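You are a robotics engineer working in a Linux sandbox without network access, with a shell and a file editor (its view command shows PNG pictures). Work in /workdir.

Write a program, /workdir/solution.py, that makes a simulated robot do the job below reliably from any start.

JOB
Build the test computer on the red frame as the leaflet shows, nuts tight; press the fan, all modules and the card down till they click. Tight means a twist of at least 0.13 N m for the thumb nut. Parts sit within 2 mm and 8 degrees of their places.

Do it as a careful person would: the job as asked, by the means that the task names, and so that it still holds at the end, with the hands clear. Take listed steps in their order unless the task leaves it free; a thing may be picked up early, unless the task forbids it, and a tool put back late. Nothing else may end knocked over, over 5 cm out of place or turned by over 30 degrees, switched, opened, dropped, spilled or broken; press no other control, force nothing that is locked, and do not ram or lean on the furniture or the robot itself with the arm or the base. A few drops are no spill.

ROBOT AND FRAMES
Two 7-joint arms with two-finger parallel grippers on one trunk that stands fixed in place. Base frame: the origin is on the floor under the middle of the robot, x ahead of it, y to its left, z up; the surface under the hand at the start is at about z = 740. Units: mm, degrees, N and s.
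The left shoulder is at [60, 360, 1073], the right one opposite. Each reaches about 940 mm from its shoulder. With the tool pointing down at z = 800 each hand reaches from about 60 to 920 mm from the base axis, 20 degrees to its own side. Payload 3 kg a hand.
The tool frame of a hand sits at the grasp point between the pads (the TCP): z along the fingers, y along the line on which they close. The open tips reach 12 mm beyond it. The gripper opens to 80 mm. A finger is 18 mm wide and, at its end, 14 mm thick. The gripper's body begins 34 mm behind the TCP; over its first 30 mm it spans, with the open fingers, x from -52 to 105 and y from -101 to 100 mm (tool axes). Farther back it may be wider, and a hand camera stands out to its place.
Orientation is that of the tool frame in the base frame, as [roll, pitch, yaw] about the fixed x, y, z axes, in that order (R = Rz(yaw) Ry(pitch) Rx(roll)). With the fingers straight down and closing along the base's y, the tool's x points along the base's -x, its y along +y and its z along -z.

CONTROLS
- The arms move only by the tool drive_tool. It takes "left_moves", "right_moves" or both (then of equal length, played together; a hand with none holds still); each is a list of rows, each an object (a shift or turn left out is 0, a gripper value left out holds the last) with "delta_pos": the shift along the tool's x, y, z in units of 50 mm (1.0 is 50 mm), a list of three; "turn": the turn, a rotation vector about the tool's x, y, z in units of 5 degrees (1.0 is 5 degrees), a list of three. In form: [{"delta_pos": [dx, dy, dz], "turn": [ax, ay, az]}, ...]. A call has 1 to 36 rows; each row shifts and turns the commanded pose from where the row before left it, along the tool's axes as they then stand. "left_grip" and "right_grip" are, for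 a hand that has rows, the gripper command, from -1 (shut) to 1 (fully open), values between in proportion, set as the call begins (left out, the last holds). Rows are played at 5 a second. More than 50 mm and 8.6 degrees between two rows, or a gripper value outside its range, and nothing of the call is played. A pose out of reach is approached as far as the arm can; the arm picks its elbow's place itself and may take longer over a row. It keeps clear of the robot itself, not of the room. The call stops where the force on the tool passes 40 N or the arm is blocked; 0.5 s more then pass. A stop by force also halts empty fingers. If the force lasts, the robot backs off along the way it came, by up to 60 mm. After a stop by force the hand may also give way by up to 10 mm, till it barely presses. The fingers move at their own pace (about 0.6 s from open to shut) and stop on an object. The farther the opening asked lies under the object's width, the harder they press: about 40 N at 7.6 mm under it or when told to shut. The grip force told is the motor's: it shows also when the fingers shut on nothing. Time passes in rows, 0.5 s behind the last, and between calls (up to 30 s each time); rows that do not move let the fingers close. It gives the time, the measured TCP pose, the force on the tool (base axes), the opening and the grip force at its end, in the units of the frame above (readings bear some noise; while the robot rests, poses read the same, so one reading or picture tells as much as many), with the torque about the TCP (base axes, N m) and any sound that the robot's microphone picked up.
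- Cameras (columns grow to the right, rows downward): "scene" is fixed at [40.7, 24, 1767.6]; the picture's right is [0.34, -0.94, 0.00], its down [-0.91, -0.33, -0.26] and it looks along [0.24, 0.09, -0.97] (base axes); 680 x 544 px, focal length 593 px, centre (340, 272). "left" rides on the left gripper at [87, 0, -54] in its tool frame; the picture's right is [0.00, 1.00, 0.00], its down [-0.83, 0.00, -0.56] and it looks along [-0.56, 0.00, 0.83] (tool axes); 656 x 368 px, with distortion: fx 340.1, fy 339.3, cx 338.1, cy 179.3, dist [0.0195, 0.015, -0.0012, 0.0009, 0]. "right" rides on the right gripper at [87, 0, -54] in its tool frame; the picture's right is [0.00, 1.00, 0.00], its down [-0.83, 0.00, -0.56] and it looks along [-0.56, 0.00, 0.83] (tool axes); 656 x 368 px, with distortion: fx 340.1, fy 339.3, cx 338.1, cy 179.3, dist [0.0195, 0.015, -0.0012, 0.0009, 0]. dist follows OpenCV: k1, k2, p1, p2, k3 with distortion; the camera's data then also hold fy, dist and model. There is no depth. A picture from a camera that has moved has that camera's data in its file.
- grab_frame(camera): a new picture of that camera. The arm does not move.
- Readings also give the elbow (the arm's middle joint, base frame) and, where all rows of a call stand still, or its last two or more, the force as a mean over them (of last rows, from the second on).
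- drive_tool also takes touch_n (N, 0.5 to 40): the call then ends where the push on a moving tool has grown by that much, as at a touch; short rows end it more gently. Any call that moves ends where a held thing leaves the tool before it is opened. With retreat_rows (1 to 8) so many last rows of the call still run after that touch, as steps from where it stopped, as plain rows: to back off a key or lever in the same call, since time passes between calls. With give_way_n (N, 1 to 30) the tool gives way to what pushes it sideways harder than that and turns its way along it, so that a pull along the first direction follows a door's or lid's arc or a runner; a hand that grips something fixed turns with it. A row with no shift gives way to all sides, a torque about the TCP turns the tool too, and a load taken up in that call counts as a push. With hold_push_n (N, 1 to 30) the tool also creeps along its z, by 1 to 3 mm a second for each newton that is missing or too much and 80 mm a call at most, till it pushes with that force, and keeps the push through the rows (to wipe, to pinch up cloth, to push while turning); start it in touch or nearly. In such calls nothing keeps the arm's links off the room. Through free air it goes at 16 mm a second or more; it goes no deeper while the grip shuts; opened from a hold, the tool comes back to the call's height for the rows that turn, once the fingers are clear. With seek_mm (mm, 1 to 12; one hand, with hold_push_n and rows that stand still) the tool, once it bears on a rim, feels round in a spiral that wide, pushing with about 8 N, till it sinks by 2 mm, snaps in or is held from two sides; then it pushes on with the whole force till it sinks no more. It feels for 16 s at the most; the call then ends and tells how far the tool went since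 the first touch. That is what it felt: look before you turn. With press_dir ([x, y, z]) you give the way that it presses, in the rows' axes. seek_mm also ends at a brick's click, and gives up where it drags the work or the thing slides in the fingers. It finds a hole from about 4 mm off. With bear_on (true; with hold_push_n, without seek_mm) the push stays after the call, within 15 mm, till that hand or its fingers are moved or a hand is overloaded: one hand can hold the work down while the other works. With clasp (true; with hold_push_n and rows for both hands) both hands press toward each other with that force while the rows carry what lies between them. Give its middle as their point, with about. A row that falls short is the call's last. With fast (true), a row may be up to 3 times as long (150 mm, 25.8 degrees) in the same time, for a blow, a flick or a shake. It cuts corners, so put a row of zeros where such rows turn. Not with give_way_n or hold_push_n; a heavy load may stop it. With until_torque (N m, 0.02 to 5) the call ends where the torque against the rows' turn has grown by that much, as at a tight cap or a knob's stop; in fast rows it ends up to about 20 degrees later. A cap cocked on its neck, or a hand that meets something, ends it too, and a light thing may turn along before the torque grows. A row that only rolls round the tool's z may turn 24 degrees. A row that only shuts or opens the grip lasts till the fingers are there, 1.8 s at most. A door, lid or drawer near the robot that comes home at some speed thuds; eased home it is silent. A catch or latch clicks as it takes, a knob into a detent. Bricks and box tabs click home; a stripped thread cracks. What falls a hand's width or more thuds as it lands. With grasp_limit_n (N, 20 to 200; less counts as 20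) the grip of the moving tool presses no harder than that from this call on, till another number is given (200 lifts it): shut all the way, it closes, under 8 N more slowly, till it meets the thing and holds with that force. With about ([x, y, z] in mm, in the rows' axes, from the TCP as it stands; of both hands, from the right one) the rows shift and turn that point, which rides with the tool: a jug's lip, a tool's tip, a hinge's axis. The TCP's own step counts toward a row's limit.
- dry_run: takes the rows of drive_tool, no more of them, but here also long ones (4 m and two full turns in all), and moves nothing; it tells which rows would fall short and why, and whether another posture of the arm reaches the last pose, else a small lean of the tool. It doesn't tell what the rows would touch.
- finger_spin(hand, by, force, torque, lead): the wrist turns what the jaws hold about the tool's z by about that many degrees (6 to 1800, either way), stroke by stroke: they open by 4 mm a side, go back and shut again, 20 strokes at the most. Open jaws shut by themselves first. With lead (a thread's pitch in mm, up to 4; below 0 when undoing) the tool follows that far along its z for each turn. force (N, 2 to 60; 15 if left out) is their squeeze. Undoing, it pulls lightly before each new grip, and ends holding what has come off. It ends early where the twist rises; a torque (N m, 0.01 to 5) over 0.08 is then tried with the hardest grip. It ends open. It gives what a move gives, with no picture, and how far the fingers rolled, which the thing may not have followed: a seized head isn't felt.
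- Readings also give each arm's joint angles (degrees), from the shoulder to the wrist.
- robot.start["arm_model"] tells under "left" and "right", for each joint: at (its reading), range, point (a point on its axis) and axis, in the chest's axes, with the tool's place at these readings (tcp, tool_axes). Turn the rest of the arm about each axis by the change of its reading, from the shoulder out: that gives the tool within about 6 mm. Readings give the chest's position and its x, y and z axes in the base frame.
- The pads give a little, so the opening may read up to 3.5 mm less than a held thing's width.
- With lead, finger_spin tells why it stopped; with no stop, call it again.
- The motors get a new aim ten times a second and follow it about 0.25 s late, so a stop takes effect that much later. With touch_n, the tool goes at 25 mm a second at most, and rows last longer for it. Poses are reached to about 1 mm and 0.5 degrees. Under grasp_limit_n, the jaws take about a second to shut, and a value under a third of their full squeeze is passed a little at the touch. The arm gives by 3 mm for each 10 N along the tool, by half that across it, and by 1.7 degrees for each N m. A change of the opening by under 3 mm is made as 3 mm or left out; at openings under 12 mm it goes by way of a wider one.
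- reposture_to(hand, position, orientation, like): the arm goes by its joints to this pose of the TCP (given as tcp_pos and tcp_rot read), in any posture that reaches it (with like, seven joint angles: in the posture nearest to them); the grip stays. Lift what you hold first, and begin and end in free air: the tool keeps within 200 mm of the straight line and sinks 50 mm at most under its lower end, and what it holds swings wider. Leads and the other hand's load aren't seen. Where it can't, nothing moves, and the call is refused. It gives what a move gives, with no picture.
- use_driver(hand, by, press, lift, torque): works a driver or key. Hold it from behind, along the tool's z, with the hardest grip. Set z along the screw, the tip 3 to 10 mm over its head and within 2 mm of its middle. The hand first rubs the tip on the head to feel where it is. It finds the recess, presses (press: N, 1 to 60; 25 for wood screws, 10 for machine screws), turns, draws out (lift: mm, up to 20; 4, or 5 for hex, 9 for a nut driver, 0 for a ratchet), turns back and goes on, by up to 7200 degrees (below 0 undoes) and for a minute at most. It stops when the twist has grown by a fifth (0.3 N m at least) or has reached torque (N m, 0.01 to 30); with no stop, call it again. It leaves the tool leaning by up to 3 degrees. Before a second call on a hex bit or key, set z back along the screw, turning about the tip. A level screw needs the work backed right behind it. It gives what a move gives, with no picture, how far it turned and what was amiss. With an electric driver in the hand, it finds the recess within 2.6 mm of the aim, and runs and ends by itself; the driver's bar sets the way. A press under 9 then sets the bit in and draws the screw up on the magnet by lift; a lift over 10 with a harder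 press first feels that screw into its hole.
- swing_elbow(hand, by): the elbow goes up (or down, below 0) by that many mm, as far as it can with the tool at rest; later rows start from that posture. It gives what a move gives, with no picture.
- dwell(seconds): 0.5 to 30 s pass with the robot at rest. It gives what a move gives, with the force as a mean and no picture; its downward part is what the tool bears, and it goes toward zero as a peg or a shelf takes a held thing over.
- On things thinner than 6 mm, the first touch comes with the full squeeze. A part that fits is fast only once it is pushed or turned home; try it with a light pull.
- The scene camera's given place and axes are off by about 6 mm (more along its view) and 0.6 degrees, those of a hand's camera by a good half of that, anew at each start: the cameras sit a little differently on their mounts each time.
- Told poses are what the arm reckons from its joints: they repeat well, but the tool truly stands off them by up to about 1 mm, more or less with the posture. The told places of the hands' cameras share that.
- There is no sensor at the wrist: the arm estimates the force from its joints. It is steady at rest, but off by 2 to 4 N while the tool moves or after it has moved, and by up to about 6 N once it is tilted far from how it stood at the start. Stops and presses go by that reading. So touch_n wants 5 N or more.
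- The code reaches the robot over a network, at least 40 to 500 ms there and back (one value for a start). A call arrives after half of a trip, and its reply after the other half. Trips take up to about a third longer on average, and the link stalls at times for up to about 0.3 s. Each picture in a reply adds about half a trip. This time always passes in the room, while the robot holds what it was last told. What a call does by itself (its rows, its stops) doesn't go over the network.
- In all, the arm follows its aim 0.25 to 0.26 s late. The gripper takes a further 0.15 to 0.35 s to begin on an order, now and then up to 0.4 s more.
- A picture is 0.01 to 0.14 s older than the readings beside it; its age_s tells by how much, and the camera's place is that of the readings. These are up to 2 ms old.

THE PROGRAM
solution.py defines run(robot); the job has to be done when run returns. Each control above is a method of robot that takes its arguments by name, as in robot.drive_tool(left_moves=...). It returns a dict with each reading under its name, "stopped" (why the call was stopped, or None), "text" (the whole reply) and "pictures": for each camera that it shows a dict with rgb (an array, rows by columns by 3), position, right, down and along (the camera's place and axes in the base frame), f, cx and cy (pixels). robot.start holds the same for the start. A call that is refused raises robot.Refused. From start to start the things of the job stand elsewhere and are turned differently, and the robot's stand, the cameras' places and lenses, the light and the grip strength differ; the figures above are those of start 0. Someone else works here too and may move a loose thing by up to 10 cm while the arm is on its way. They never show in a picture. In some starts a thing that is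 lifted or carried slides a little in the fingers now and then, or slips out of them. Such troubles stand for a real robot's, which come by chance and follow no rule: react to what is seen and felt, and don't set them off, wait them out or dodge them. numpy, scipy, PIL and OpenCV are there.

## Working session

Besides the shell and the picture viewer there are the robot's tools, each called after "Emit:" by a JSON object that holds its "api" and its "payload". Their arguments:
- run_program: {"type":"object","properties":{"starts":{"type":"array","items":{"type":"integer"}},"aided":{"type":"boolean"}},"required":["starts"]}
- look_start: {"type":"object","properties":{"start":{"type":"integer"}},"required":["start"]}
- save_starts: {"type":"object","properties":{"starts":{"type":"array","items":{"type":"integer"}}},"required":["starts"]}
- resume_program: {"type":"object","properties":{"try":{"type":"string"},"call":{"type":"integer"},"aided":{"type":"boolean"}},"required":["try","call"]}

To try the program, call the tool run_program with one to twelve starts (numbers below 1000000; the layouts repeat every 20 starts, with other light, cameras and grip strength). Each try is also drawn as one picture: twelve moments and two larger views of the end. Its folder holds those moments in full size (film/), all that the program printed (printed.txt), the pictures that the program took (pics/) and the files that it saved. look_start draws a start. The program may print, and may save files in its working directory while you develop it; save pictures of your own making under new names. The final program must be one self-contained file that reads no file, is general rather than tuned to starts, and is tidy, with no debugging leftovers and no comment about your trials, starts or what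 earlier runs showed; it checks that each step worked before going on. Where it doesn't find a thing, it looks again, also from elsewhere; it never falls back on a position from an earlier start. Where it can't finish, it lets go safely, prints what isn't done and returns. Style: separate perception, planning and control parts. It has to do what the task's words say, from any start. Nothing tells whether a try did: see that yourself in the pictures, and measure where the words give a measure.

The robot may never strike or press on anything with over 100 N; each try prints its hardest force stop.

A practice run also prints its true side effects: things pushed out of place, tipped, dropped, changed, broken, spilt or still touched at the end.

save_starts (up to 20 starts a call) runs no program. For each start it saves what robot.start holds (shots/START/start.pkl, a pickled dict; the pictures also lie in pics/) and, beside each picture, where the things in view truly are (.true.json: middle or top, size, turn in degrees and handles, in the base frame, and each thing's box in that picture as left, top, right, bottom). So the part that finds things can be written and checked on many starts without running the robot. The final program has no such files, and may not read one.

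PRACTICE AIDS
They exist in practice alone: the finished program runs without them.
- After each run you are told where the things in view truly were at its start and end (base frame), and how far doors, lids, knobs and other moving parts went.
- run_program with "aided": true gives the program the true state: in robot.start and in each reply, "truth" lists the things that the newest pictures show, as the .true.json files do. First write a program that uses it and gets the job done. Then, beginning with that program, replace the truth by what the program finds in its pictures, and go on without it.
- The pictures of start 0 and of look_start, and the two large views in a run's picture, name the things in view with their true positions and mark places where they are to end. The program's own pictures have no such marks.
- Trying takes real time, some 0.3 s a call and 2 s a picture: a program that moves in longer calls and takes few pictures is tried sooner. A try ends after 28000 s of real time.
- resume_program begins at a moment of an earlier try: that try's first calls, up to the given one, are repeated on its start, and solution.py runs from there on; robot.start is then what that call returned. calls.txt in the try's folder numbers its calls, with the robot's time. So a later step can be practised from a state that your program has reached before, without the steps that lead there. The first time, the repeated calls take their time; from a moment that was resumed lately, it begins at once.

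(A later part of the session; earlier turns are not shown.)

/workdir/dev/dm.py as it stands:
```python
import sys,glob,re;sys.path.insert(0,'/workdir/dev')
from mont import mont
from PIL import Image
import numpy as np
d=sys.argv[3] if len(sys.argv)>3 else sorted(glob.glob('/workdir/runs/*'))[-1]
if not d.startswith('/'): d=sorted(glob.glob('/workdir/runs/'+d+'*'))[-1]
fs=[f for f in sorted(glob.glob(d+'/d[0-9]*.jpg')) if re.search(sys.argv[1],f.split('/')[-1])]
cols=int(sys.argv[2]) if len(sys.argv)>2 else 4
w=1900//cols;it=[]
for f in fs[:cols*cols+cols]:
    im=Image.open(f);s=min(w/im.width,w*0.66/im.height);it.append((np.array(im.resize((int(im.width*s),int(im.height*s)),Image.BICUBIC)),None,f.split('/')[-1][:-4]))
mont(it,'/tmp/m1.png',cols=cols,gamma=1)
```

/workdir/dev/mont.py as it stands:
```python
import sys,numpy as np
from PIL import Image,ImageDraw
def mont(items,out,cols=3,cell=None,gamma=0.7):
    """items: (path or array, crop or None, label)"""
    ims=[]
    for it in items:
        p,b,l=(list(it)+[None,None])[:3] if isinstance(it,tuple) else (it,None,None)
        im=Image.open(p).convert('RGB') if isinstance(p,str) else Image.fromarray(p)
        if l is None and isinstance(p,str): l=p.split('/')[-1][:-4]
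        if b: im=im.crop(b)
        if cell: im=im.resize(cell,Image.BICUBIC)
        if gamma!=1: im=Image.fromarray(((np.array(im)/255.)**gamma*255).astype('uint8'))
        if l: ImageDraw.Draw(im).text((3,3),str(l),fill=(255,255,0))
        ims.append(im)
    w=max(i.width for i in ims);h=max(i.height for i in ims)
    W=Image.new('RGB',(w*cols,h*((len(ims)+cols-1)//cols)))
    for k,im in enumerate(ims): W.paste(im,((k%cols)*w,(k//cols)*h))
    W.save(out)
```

```bash
cd /workdir; cut -c1-200 $(ls -d runs/* | tail -1)/log.txt | head -150
```

```text
  11   16  calib 0.75 0.88 [ 2.8  1.1 -1.7 -0.   0.2 -0.4] [525.6  27.3 758. ] -90.06 5
  20   31  calib 0.74 0.82 [ 0.2 -1.7 -2.9 -0.4  0.2 -0. ] [526.6  28.2 758. ] -90.01 4
  20   31  stock - [] + board(548,251 t0 s72) drive(565,-282 t1 s59) module(560,-180 t0 s91) module(560,-226 t0 s90) card(469,-311 t89 s60) module(373,-237 t0 s59) sink(355,84 t0 s59) fan(637,-344 t14
  20   31  === step 0 spacer real 58
  20   31   take spacer [422.2 152.8 754. ] t0 left cost 1.4 lean 0 open 25  
  24   68   reloc spacer 0.67 [-0.4  1.   0.   0.   0.   0. ] t0 TRUE[ 0.1 -0.8 -0. ] t0 y45.0
  26   72   reloc spacer 0.41 [-0.1  0.2  0.   0.   0.   0. ] t0 TRUE[ 0.2 -1.  -0. ] t0 y45.0
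  32   79   closed gap 10.9 [-0.6  0.4 -0.9] F [ 1.6 -1.3  0.3]
  37   85   held 0.50 [-0.2 -0.  -0.3 -0.   0.2  0. ] [-0.3 -0.   7.3]
  37   85   base frame 0.76 [-1.3  0.4 -0.  -0.1] total [-1.3  0.4 -0.  -0.1]
  39   88   held 0.51 [ 0.2  0.  -0.1 -0.   0.1  0. ] [-0.1 -0.   7.2]
  39   88   base frame 0.67 [ 0.  -0.1  0.2  0. ] total [-1.3  0.3  0.2 -0.1]
  43   96   push 14 left -0.3 drift [0.2 0.3] F [ 0.  -0.4 12.4] gap 10.9
  47  100   base frame 0.76 [0.  0.2 0.1 0. ] total [-1.3  0.4  0.2 -0.1]
  47  100   over seat 0.5 0.24 TRUE[-0.5 -0.5 -0.2] t0 y51.0
  47  100  === step 1 spacer real 123
  47  100   take spacer [ 402.  -110.7  754. ] t0 left cost 1.2 lean 0 open 25  
  49  104   reloc spacer 0.74 [-0.7  0.1 -0.   0.   0.   0. ] t0 TRUE[-0.3 -0.3 -0. ] t0 y40.0
  51  108   reloc spacer 0.55 [0. 0. 0. 0. 0. 0.] t0 TRUE[-0.4 -0.4 -0. ] t0 y40.0
  55  113   closed gap 10.6 [0.2 0.2 0.1] F [ 0.  -1.9  0.1]
  58  117   held 0.49 [-0.7  0.  -0.3  0.   0.3 -0. ] [-0.4  0.   8.2]
  58  117   base frame 0.73 [ 0.7 -0.6 -0.2  0.1] total [-0.6 -0.1  0.   0. ]
  60  120   held 0.70 [ 0.1 -0.  -0.1 -0.   0.2  0. ] [-0.2  0.   8.1]
  60  120   base frame 0.62 [0.1 0.  0.  0. ] total [-0.5 -0.1  0.1  0.1]
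  64  127   push 14 left 0.3 drift [ 0.6 -0.5] F [-2.7 -0.5  9.8] gap 10.6
  68  132   base frame 0.71 [ 0.1 -0.   0.1  0. ] total [-0.5 -0.1  0.2  0.1]
  68  132   over seat 0.5 0.73 TRUE[-0.3 -1.2  0.2] t0 y50.0
  68  132  === step 2 spacer real 164
  68  132   take spacer [322.1 215.8 746. ] t0 right cost 1.6 lean 0 open 25  
  73  144   reloc spacer 0.75 [-0.   0.7  0.   0.   0.   0. ] t0 TRUE[-0.1 -0.5 -0. ] t0 y-70.0
  75  147   reloc spacer 0.63 [-0.  -0.1 -0.   0.   0.   0. ] t0 TRUE[-0.1 -0.4 -0. ] t0 y-70.0
  79  152   closed gap 10.6 [-0.2  0.4 -0. ] F [ 1.3  0.2 -1.1]
  82  157   held 0.81 [ 0.1 -0.   0.  -0.  -0.3 -0. ] [-0.1 -0.   8.5]
  82  157   base frame 0.77 [-0.8  0.   0.5  0.1] total [-1.3 -0.1  0.7  0.2]
  84  160   held 0.80 [ 0. -0. -0. -0. -0.  0.] [-0.  -0.   8.5]
  84  160   base frame 0.73 [-0.4 -0.3 -0.  -0.3] total [-1.7 -0.4  0.6 -0.1]
  86  165   push 14 left -0.8 drift [ 0.5 -0.2] F [ 0.7  0.3 11.2] gap 10.4
  90  169   base frame 0.77 [ 0.3  0.5 -0.1  0.3] total [-1.4  0.1  0.6  0.2]
  90  169   over seat 0.2 0.69 TRUE[ 0.  -0.  -0.7] t0 y-73.0
  90  169  === step 3 spacer real 208
  90  169   take spacer [449.2 383.2 746. ] t0 left cost 1.4 lean 0 open 25  
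  95  179   reloc spacer 0.62 [0.6 1.2 0.  0.  0.  0. ] t0 TRUE[ 0.2 -1.4 -0. ] t0 y-5.0
  97  182   reloc spacer 0.56 [-0. -0. -0.  0.  0.  0.] t0 TRUE[ 0.2 -1.3 -0. ] t0 y-5.0
  99  185   closed gap 10.6 [-0.   0.1  0.8] F [-0.3 -0.1  1.4]
 104  192   held 0.71 [ 0.3  0.  -0.1  0.   0.8 -0. ] [0.3 0.  9.2]
 104  192   base frame 0.80 [ 0.5 -0.  -0.2 -0.2] total [-1.   0.1  0.3 -0. ]
 106  195   held 0.71 [ 0.1  0.  -0.1  0.   0.1  0. ] [0.4 0.  9.1]
 106  195   base frame 0.84 [-0.5  0.2 -0.2  0.1] total [-1.5  0.3  0.1  0. ]
 108  201   push 14 left -0.0 drift [ 0.7 -0.4] F [ 1.4 -3.   1.7] gap 10.4
 112  205   base frame 0.82 [ 0.4 -0.2 -0.1 -0.1] total [-1.2  0.1  0.1 -0. ]
 112  205   over seat 0.6 0.79 TRUE[ 0.6 -0.4 -0.3] t0 y2.0
 112  205  === step 4 board real 245
 112  205   take board [548.7 251.7 769.3] t0 left cost 0.3 lean 0 open 55  
 116  214   reloc board 0.63 [-1.3 -0.1  1.   0.1 -0.2 -0. ] t0 TRUE[ 1.7  0.4 -0.3] t0 y-90.0
 118  218   reloc board 0.54 [-0. -0. -0.  0.  0.  0.] t0 TRUE[ 1.7  0.5 -0.3] t0 y-90.0
 120  222   closed gap 41.8 [-0.5  0.5 -0.6] F [-0.3 -1.5  1. ]
 123  226   held 0.54 [ 1.3  0.1  0.  -0.2 -0.4  0. ] [-7.1 10.1 12.9]
 123  226   base frame 0.16 [ 0. -0.  0. -0.] total [-1.2  0.1  0.1 -0. ]
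 123  226   TROUBLE Astray the computer is not where it was
 132  246   held 0.53 [-0.1 -0.   0.  -0.   0.  -0. ] [-7.2 10.1 12.9]
 132  246   base frame 0.09 [-1.1 -3.4  0.  -0.1] total [-0.3 -3.4 -0.7 -0.1]
 132  246   TROUBLE Astray the computer is not where it was
 140  264   held 0.53 [-0.1  0.  -0.   0.  -0.   0. ] [-7.2 10.1 12.9]
 140  264   base frame 0.09 [-1.5 -1.   0.  -0.7] total [-1.  -0.6 -0.7 -0.7]
 140  264   TROUBLE Astray the computer is not where it was
 148  281   held 0.53 [-0. -0. -0. -0. -0. -0.] [-7.3 10.1 12.9]
 148  281   base frame 0.19 [-1.9 -0.4  0.  -0.3] total [-1.4 -0.3 -0.7 -0.3]
 148  281   TROUBLE Astray the computer is not where it was
 156  299   held 0.54 [-0.  0.  0. -0.  0.  0.] [-7.3 10.1 12.9]
 156  299   base frame 0.19 [-1.  -0.6  0.  -0.9] total [-0.7 -0.5 -0.7 -0.9]
 156  299   TROUBLE Astray the computer is not where it was
 164  316   held 0.53 [-0.1 -0.  -0.   0.  -0.   0. ] [-7.4 10.1 12.9]
 164  316   base frame 0.09 [-1.6 -0.8  0.  -0.3] total [-1.3 -0.8 -0.7 -0.3]
 164  316   TROUBLE Astray the computer is not where it was
 172  334   held 0.54 [-0.   0.   0.  -0.   0.1  0. ] [-7.4 10.1 12.9]
 172  334   base frame 0.28 [-2.2 -1.6  0.   0.4] total [-1.9 -1.6 -0.8  0.5]
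 172  334   TROUBLE Astray the computer is not where it was
 180  351   held 0.53 [-0.  0. -0.  0. -0.  0.] [-7.5 10.1 12.9]
 180  351   base frame 0.19 [-1.6  0.  -0.  -0.3] total [-1.3 -0.2  0.1 -0.2]
 180  351   TROUBLE Astray the computer is not where it was
 188  369   held 0.53 [-0.1 -0.   0.  -0.   0.   0. ] [-7.5 10.1 12.9]
 188  369   base frame 0.19 [-1.4 -1.1  0.   0.3] total [-1.1 -1.1 -0.6  0.3]
 188  369   TROUBLE Astray the computer is not where it was
 196  386   held 0.53 [-0.1  0.  -0.   0.  -0.   0. ] [-7.6 10.1 12.8]
 196  386   base frame 0.28 [-1.9 -0.4 -0.  -0.4] total [-1.2 -0.2 -0.5 -0.4]
 196  386   TROUBLE Astray the computer is not where it was
 204  404   held 0.54 [-0.1 -0.   0.  -0.   0.  -0. ] [-7.6 10.1 12.9]
 204  404   base frame 0.33 [-1.3 -0.9 -0.  -0. ] total [-1.  -0.8 -0.5  0.1]
 206  407   held 0.53 [ 0.  0.  0. -0.  0. -0.] [-7.6 10.1 12.9]
 206  407   base frame 0.10 [-2.4 -1.7  0.  -0.3] total [-3.4 -2.5 -0.5 -0.3]
 206  407   TROUBLE Astray the computer is not where it was
 214  425   held 0.54 [-0.1  0.   0.   0.   0.   0. ] [-7.7 10.1 12.9]
 214  425   base frame 0.31 [-1.2 -0.9 -0.1 -0.2] total [-0.5 -0.7 -0.6 -0.2]
 216  428   held 0.53 [ 0.  0.  0. -0.  0. -0.] [-7.7 10.1 12.9]
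 216  428   base frame 0.09 [ 0.   0.2 -0.  -0.3] total [-0.5 -0.5 -0.6 -0.5]
 216  428   TROUBLE Astray the computer is not where it was
 224  446   held 0.53 [-0.1  0.  -0.   0.  -0.   0. ] [-7.7 10.1 12.9]
 224  446   base frame 0.27 [-1.1 -0.7 -0.  -0.1] total [-0.8 -0.6 -0.7 -0.1]
 224  446   TROUBLE Astray the computer is not where it was
 232  463   held 0.54 [-0.1 -0.   0.  -0.   0.   0. ] [-7.8 10.1 12.9]
 232  463   base frame 0.35 [-1.3 -0.7 -0.   0.4] total [-0.7 -1.  -0.6  0.4]
 234  467   held 0.53 [ 0.  0.  0. -0.  0. -0.] [-7.8 10.1 12.9]
 234  467   base frame 0.05 [ 0.1  0.5 -0.  -0.6] total [-0.6 -0.5 -0.6 -0.3]
 234  467   TROUBLE Astray the computer is not where it was
 236  472  END real 595
```

```bash
cd /workdir && dev/py dev/dm.py 'd00(24|26|37|39|47|68)|d01(16|18|23)' 4
```

```text
(no output)
```

View /tmp/m1.png

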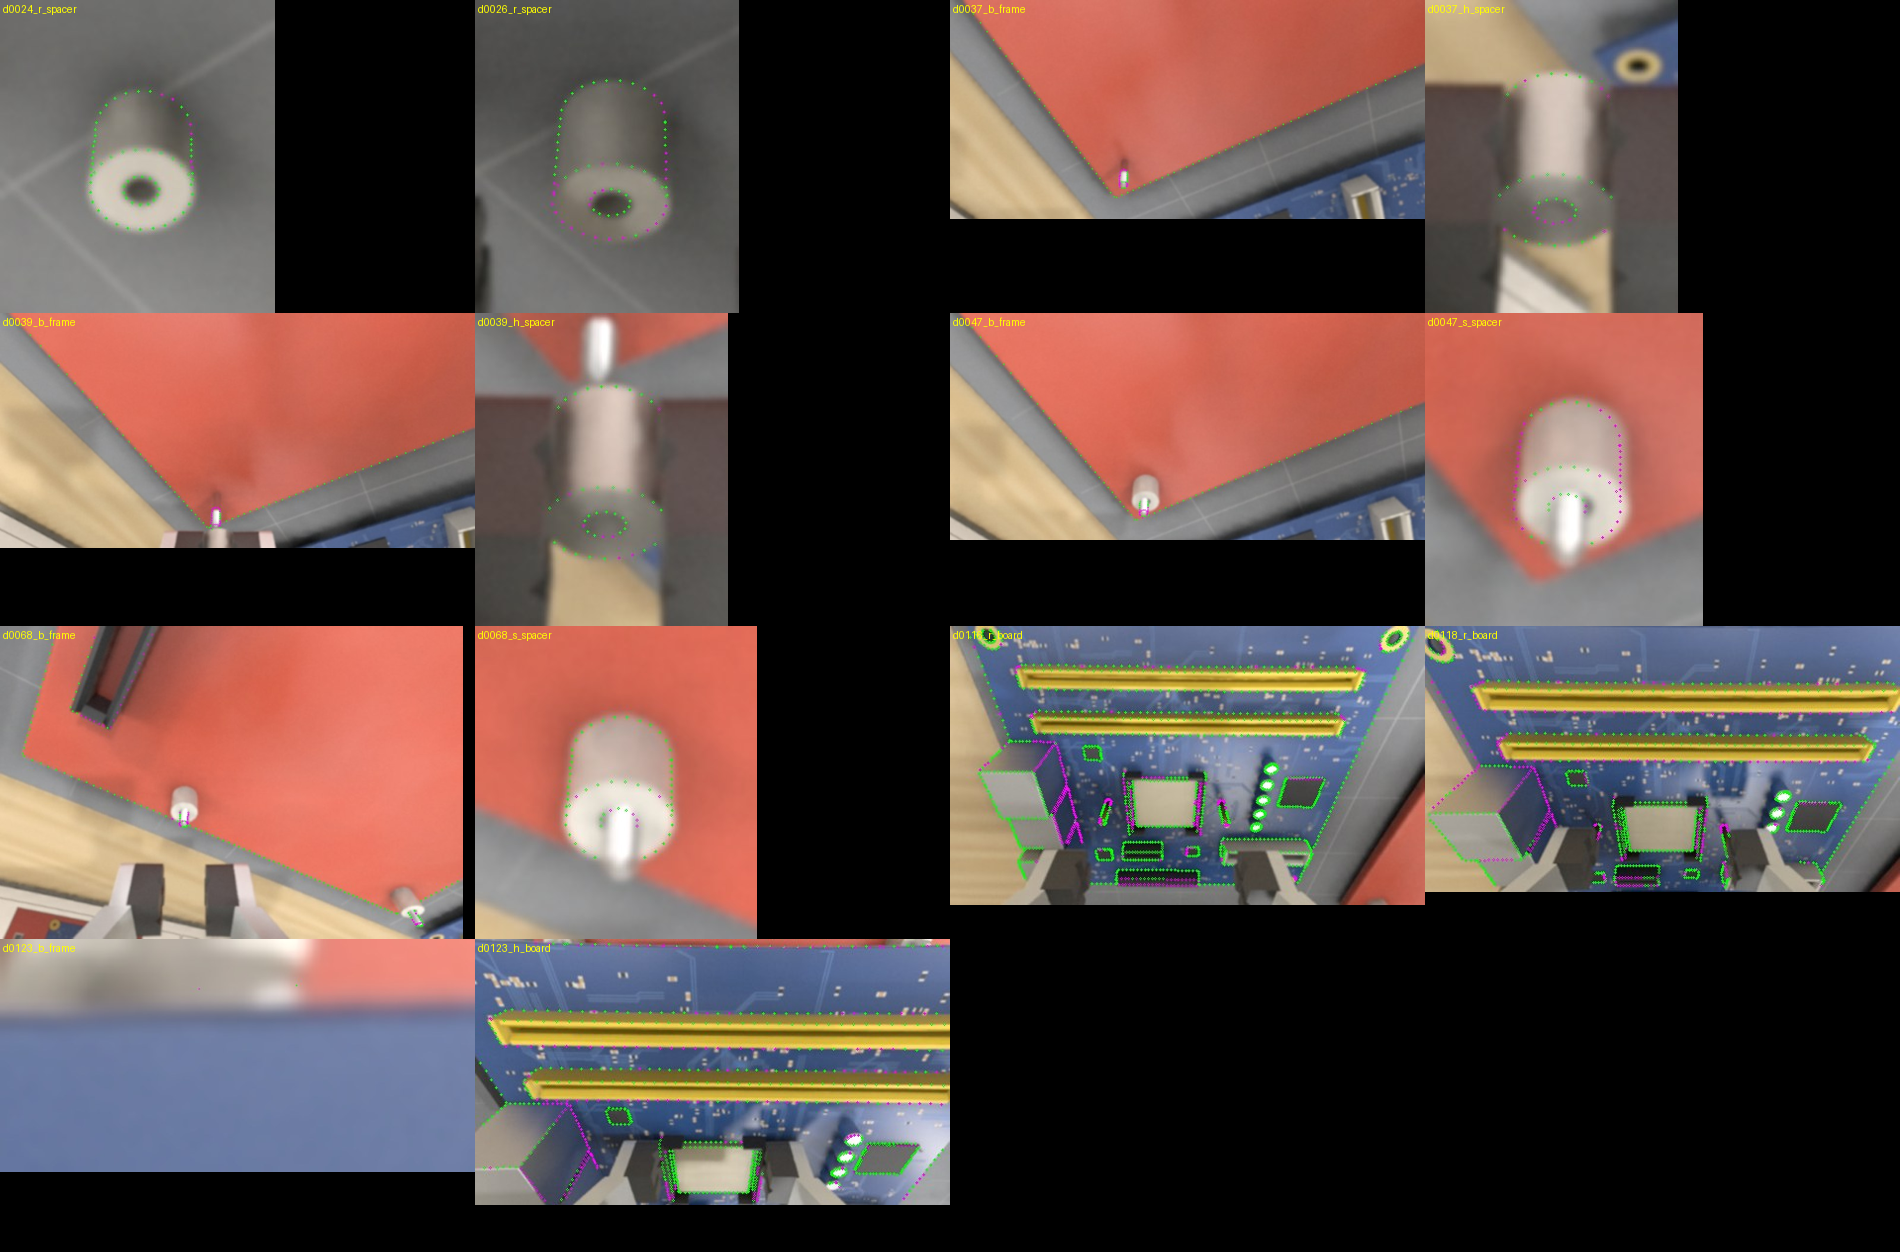

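```bash
cd /workdir && wc -l src/* dev/* 2>/dev/null
```

```text
     9 src/00_head.py
    98 src/10_geometry.py
   162 src/20_shapes.py
    61 src/25_parts.py
   120 src/26_kinds.py
    31 src/27_hand.py
   255 src/30_vision.py
   212 src/35_finding.py
    95 src/38_tracking.py
    98 src/50_kinematics.py
   104 src/55_planning.py
   238 src/56_grasping.py
   145 src/60_arm.py
    78 src/65_survey.py
   105 src/70_handling.py
   134 src/75_fitting.py
    87 src/80_job.py
    45 dev/ba.py
    44 dev/base.py
    38 dev/base2.py
     8 dev/build.sh
    12 dev/dm.py
    30 dev/geo.py
   146 dev/hooks.py
    61 dev/kin.py
     7 dev/mk
    18 dev/mont.py
    24 dev/orth.py
     2 dev/py
     6 dev/sub.py
    27 dev/t_find.py
    31 dev/t_plan.py
    85 dev/tools.py
   108 dev/x_common.py
  2724 total
```

```bash
cd /workdir && cat src/00_head.py src/10_geometry.py src/26_kinds.py src/27_hand.py
```

```text
"""Builds the test computer on the red frame, as the leaflet shows."""

import copy
import functools
import itertools

import cv2
import numpy as np
from scipy.spatial.transform import Rotation
# ----------------------------------------------------------------------------
# Geometry: poses are 4 x 4 matrices, lengths are mm, angles degrees
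# ----------------------------------------------------------------------------

UP = np.array([0.0, 0.0, 1.0])


def unit(v):
    v = np.asarray(v, float)
    return v / np.maximum(np.linalg.norm(v, axis=-1, keepdims=True), 1e-9)


def shift(x=0.0, y=0.0, z=0.0):
    pose = np.eye(4)
    pose[:3, 3] = x, y, z
    return pose


def turn(axis, angle=1.0):
    """A turn about 'x', 'y' or 'z', or by a rotation vector."""
    if isinstance(axis, str):
        axis = np.eye(3)["xyz".index(axis)]
    pose = np.eye(4)
    pose[:3, :3] = Rotation.from_rotvec(np.asarray(axis, float) * angle, degrees=True).as_matrix()
    return pose


def placed(pose, point):
    """The same orientation at another place."""
    pose = pose.copy()
    pose[:3, 3] = point
    return pose


def raised(pose, height):
    return shift(z=height) @ pose


def backed(tool, distance):
    """A tool pose drawn back along its fingers."""
    return tool @ shift(z=-distance)


def inverse(pose):
    return placed(placed(pose, 0).T, -pose[:3, :3].T @ pose[:3, 3])


def apply(pose, points):
    return np.asarray(points, float) @ pose[:3, :3].T + pose[:3, 3]


def rotation_vector(pose):
    return Rotation.from_matrix(pose[:3, :3]).as_rotvec(degrees=True)


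def nudged(pose, step):
    """Shifted by step[:3] and turned about its own origin by step[3:], both in outer axes."""
    return placed(turn(step[3:]) @ pose, pose[:3, 3] + step[:3])


def difference(a, b):
    """The step that nudges pose b to pose a."""
    return np.r_[a[:3, 3] - b[:3, 3], rotation_vector(a @ inverse(b))]


def poses_between(a, b, count):
    """Poses along the straight way from a to b, both included."""
    step = difference(b, a)
    return [nudged(a, step * i / count) for i in range(count + 1)]


def angle_between(a, b):
    return float(np.degrees(np.arccos(np.clip(unit(a) @ unit(b), -1, 1))))


def bearing(v):
    return float(np.degrees(np.arctan2(v[1], v[0])))


def wrapped(angle, period=360.0):
    return (angle + period / 2) % period - period / 2


def frame_from(y_axis, z_axis, point):
    """A pose with this z axis, and its y axis as near to y_axis as can be."""
    z = unit(z_axis)
    x = unit(np.cross(y_axis, z))
    pose = shift(*point)
    pose[:3, :3] = np.c_[x, np.cross(z, x), z]
    return pose


def aligning(a, b):
    """The smallest turn that brings direction a to direction b."""
    return turn(unit(np.cross(a, b)), angle_between(a, b))


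DOWN = turn("y", 180)
X, Y, Z = np.eye(3)


class Pinch:
    """A way to hold a part: a point between the pads, depth mm ahead of the TCP, and the line across them.

    lean is the most that the fingers may lean from the part's z while it is put in (below 0: not for that).
    leeway is how far along each of the part's axes the pads may lie off the point where they must.
    """

    def __init__(self, point, across, width, depth, lean=30.0, cost=0.0, leeway=(0, 0, 0)):
        self.pose = frame_from(across, Y if across[2] else -Z, point)
        self.width, self.depth, self.lean, self.cost, self.leeway = width, depth, lean, cost, leeway


def all_round(width, depth, leeway):
    return [Pinch((0, 0, 0), turn("z", yaw)[:3, 1], width, depth, 25, 0.6 * (yaw % 30 > 0), (0, 0, leeway))
            for yaw in range(0, 180, 15)]


def tipped(axis, period, *angles):
    return [(turn(axis, angle), period) for angle in angles]


def yaws(step):
    return [turn("z", yaw) for yaw in range(0, 360, step)]


class Kind:
    """A sort of part: how it shows in a picture, how it can stand or lie, and how it can be held.

    cue and spot: what marks it out from above, and the radius of that mark.
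    stances: the turns in which it can rest, each with the yaw after which it looks the same again.
    alike: the turns after which it fits its place as before.  stands: its poses in the mat's holders.
    thin: it stands upright only in a slot.
    """

    def __init__(self, name, shape, cue, spot, stances, pinches, alike=(np.eye(4),), stands=(), thin=False):
        self.name, self.shape, self.cue, self.spot = name, shape, cue, spot
        self.stances, self.pinches, self.alike, self.stands, self.thin = stances, pinches, alike, stands, thin
        self.round = stances[0][1] == 0
        self.cloud = shape.surface(max(shape.radius / 12, 2.0))

    def orientations(self):
        step = float(np.clip(np.degrees(6 / self.shape.radius), 9, 30))
        return [turn("z", yaw) @ stance for stance, period in self.stances
                for yaw in np.linspace(0, period, max(int(period / step), 1), endpoint=False)]


SPACERS = Kind("spacer", SPACER, "bright", 6, tipped("y", 0, 0) + tipped("y", 180, 90),
               all_round(12, 8.5, 5) + [Pinch((0, 0, 0), Z, 12, 8.5, -1, 1, (5, 5, 0))], yaws(30))
NUTS = Kind("thumb nut", NUT, "gold", 10, tipped("y", 0, 0, 180) + tipped("y", 360, 45, 90), all_round(20, 10, 2),
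            yaws(30))
BOARDS = Kind("board", BOARD, "blue", 80, tipped("y", 360, 0), [Pinch((-10, 9, 3.5), X, 42.5, 10, 16)])
PROCESSORS = Kind("processor", PROCESSOR, "green", 22, tipped("y", 90, 0), [Pinch((0, 0, 0.9), Y, 38, 10)],
                  stands=[shift(-282, -135, -3) @ turn("z", 5)])
CELLS = Kind("clock cell", CELL, "bright", 8, tipped("x", 180, 0) + tipped("x", 0, 90),
             [Pinch((0, 0, 16.5), Y, 3.2, 8, 46)],
             [shift(z=10) @ turn("y", angle) @ shift(z=-10) for angle in range(-45, 46, 15)],
             [shift(353, -10, -10) @ turn("z", 90)], thin=True)
SINKS = Kind("heat sink", SINK, "ribbed", 25, tipped("y", 180, 0), [Pinch((0, 0, 21), Y, 50, 8)], yaws(180))
FANS = Kind("fan", FAN, "dark", 25, tipped("y", 90, 0), [Pinch((0, 0, 7.5), across, 50, 7.5, 16) for across in (X, Y)],
            yaws(90))
MEMORIES = Kind("memory module", MEMORY, "green", 25, tipped("x", 180, 0, 90),
                [Pinch((0, 0, 28), Y, 5.6, 10, 8), Pinch((40, 0, 28), Y, 5.6, 10, 8, 3),
                 *[Pinch((-10, y, 15.7), Z, 31.5, 10, -1) for y in (-0.7, 0.7)]],
                stands=[shift(x, 35, -10) @ turn("z", 90) for x in (208, 254)], thin=True)
DRIVES = Kind("drive", DRIVE, "dark", 40, tipped("y", 180, 0, 90),
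              [Pinch((0, 0, 60), X, 7, 4), Pinch((0, 35, 60), X, 7, 4, 8, 3), Pinch((0, -15, 35), Z, 70, 10, -1)],
              stands=[shift(310, 40, -10)], thin=True)
POWERS = Kind("power module", POWER, "gold", 20, tipped("x", 180, 0) + tipped("x", 360, 90),
              [Pinch((0, 0, 28), Y, 10.8, 8, 16), Pinch((0, 0, 13), X, 52, 8, -1)],
              stands=[shift(266, -153, -10)], thin=True)
CARDS = Kind("card", CARD, "red", 32, tipped("x", 360, 0, 90, -90),
             [Pinch((-5, 0, 45), Y, 1.6, 6, 8), Pinch((14, 0, 45), Y, 1.6, 6, 8, 1), Pinch((28, 0, 45), Y, 1.6, 6, 8, 2),
              *[Pinch((-32, y, 41.5), X, 20, 9.5, -1) for y in (-4.5, 4.5)]],
             stands=[shift(253, -87, -10) @ turn("z", yaw) for yaw in (0, 180)], thin=True)

# What is in the kit, large parts first.
KIT = {BOARDS: 1, DRIVES: 1, MEMORIES: 2, CARDS: 1, POWERS: 1, SINKS: 1, FANS: 1, PROCESSORS: 1, CELLS: 1,
       NUTS: 4, SPACERS: 4}


class Part(Body):
    def __init__(self, kind, pose):
        super().__init__(kind.shape, pose)
        self.kind = kind
        self.score, self.shots = 1.0, []  # how sure it is that the part is there, and the near shots of it

    @property
    def cloud(self):
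        return apply(self.pose, self.kind.cloud)

    @property
    def tilt(self):
        return angle_between(self.pose[:3, 2], UP)


class Step:
    """One part of the leaflet: its seat on the frame (base None) or on another part, and how it is made fast.

    mouth is the height over the seat at which the part meets its studs, pins or slot.
    """

    def __init__(self, kind, base, seat, mouth, fastening=None):
        self.kind, self.base, self.seat, self.mouth, self.fastening = kind, base, seat, mouth, fastening


STEPS = [
    *[Step(SPACERS, None, shift(x, y, 6), 20) for x, y in HOLES],
    Step(BOARDS, None, shift(z=13.6), 8),
    *[Step(NUTS, BOARDS, shift(x, y, 10), 7.8, "screw") for x, y in HOLES],
    Step(PROCESSORS, BOARDS, shift(-10, -6, 2.4), 3.3),
    Step(CELLS, BOARDS, shift(-24, -44), 7.4),
    Step(SINKS, BOARDS, shift(-10, -6, 7.4), 9.1),
    Step(FANS, SINKS, shift(z=24), 7, "click"),
    *[Step(MEMORIES, BOARDS, shift(0, y), 7.3, "click") for y in (44, 64)],
    Step(DRIVES, None, shift(130), 16),
    Step(CARDS, BOARDS, shift(-10, -72), 7, "click"),
    Step(POWERS, BOARDS, shift(52, -42), 10, "click")]
# The hand, in the tool's axes.
WIDEST = 80.0


def on_finger(side, gap, pieces):
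    return [solid for x, across, *rest in pieces
            for solid in box(x, sorted(side * (gap / 2 + y) for y in across), *rest)]


@functools.lru_cache(64)
def fingers(gap):
    slices = [(9, 14, (3, 12)), (9.5, 14.5, (-4, 3)), (10, 18, (-10, -4)), (10.5, 22, (-18, -10)), (10.5, 26, (-34, -18))]
    return Shape(*[on_finger(side, gap, [(x, (0, y), z, "black", False) for x, y, z in slices]) for side in (-1, 1)])


@functools.lru_cache(64)
def finger_cloud(gap):
    return fingers(gap).surface(3.5)


# The gripper's body, the camera on its bracket, and the wrist.
PALM = Shape(*[box(x, y, z, "white", False) for x, y, z in [
    (17, 101, (-44, -34)), (30, 101, (-100, -44)), ((-52, -30), 20, (-78, -38)), ((30, 80), 14, (-100, -60)),
    ((86, 104), 16, (-85, -44)), ((74, 114), 16, (-85, -58)), (50, 50, (-260, -100)), ((-72, 0), (-78, 0), (-165, -115))]])
PALM_CLOUD = PALM.surface(7.0)

# The sides of the open fingertips that the hand's camera sees.
FINGER_FACES = [Shape(on_finger(side, WIDEST, [
    ((8.98, 9), (1.5, 9.2), (-4, 9.3), "black", True), ((8.98, 9), (9.2, 14.3), (-4, 9.3), "white", True),
    ((8.98, 9), (-2, 1.5), (-7, 9.3), "black", False), ((8.98, 9), (1.5, 9.2), (-7, -4), "black", False),
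    ((8.98, 9), (9.2, 14.3), (-7, -4), "white", False)])) for side in (-1, 1)]
```

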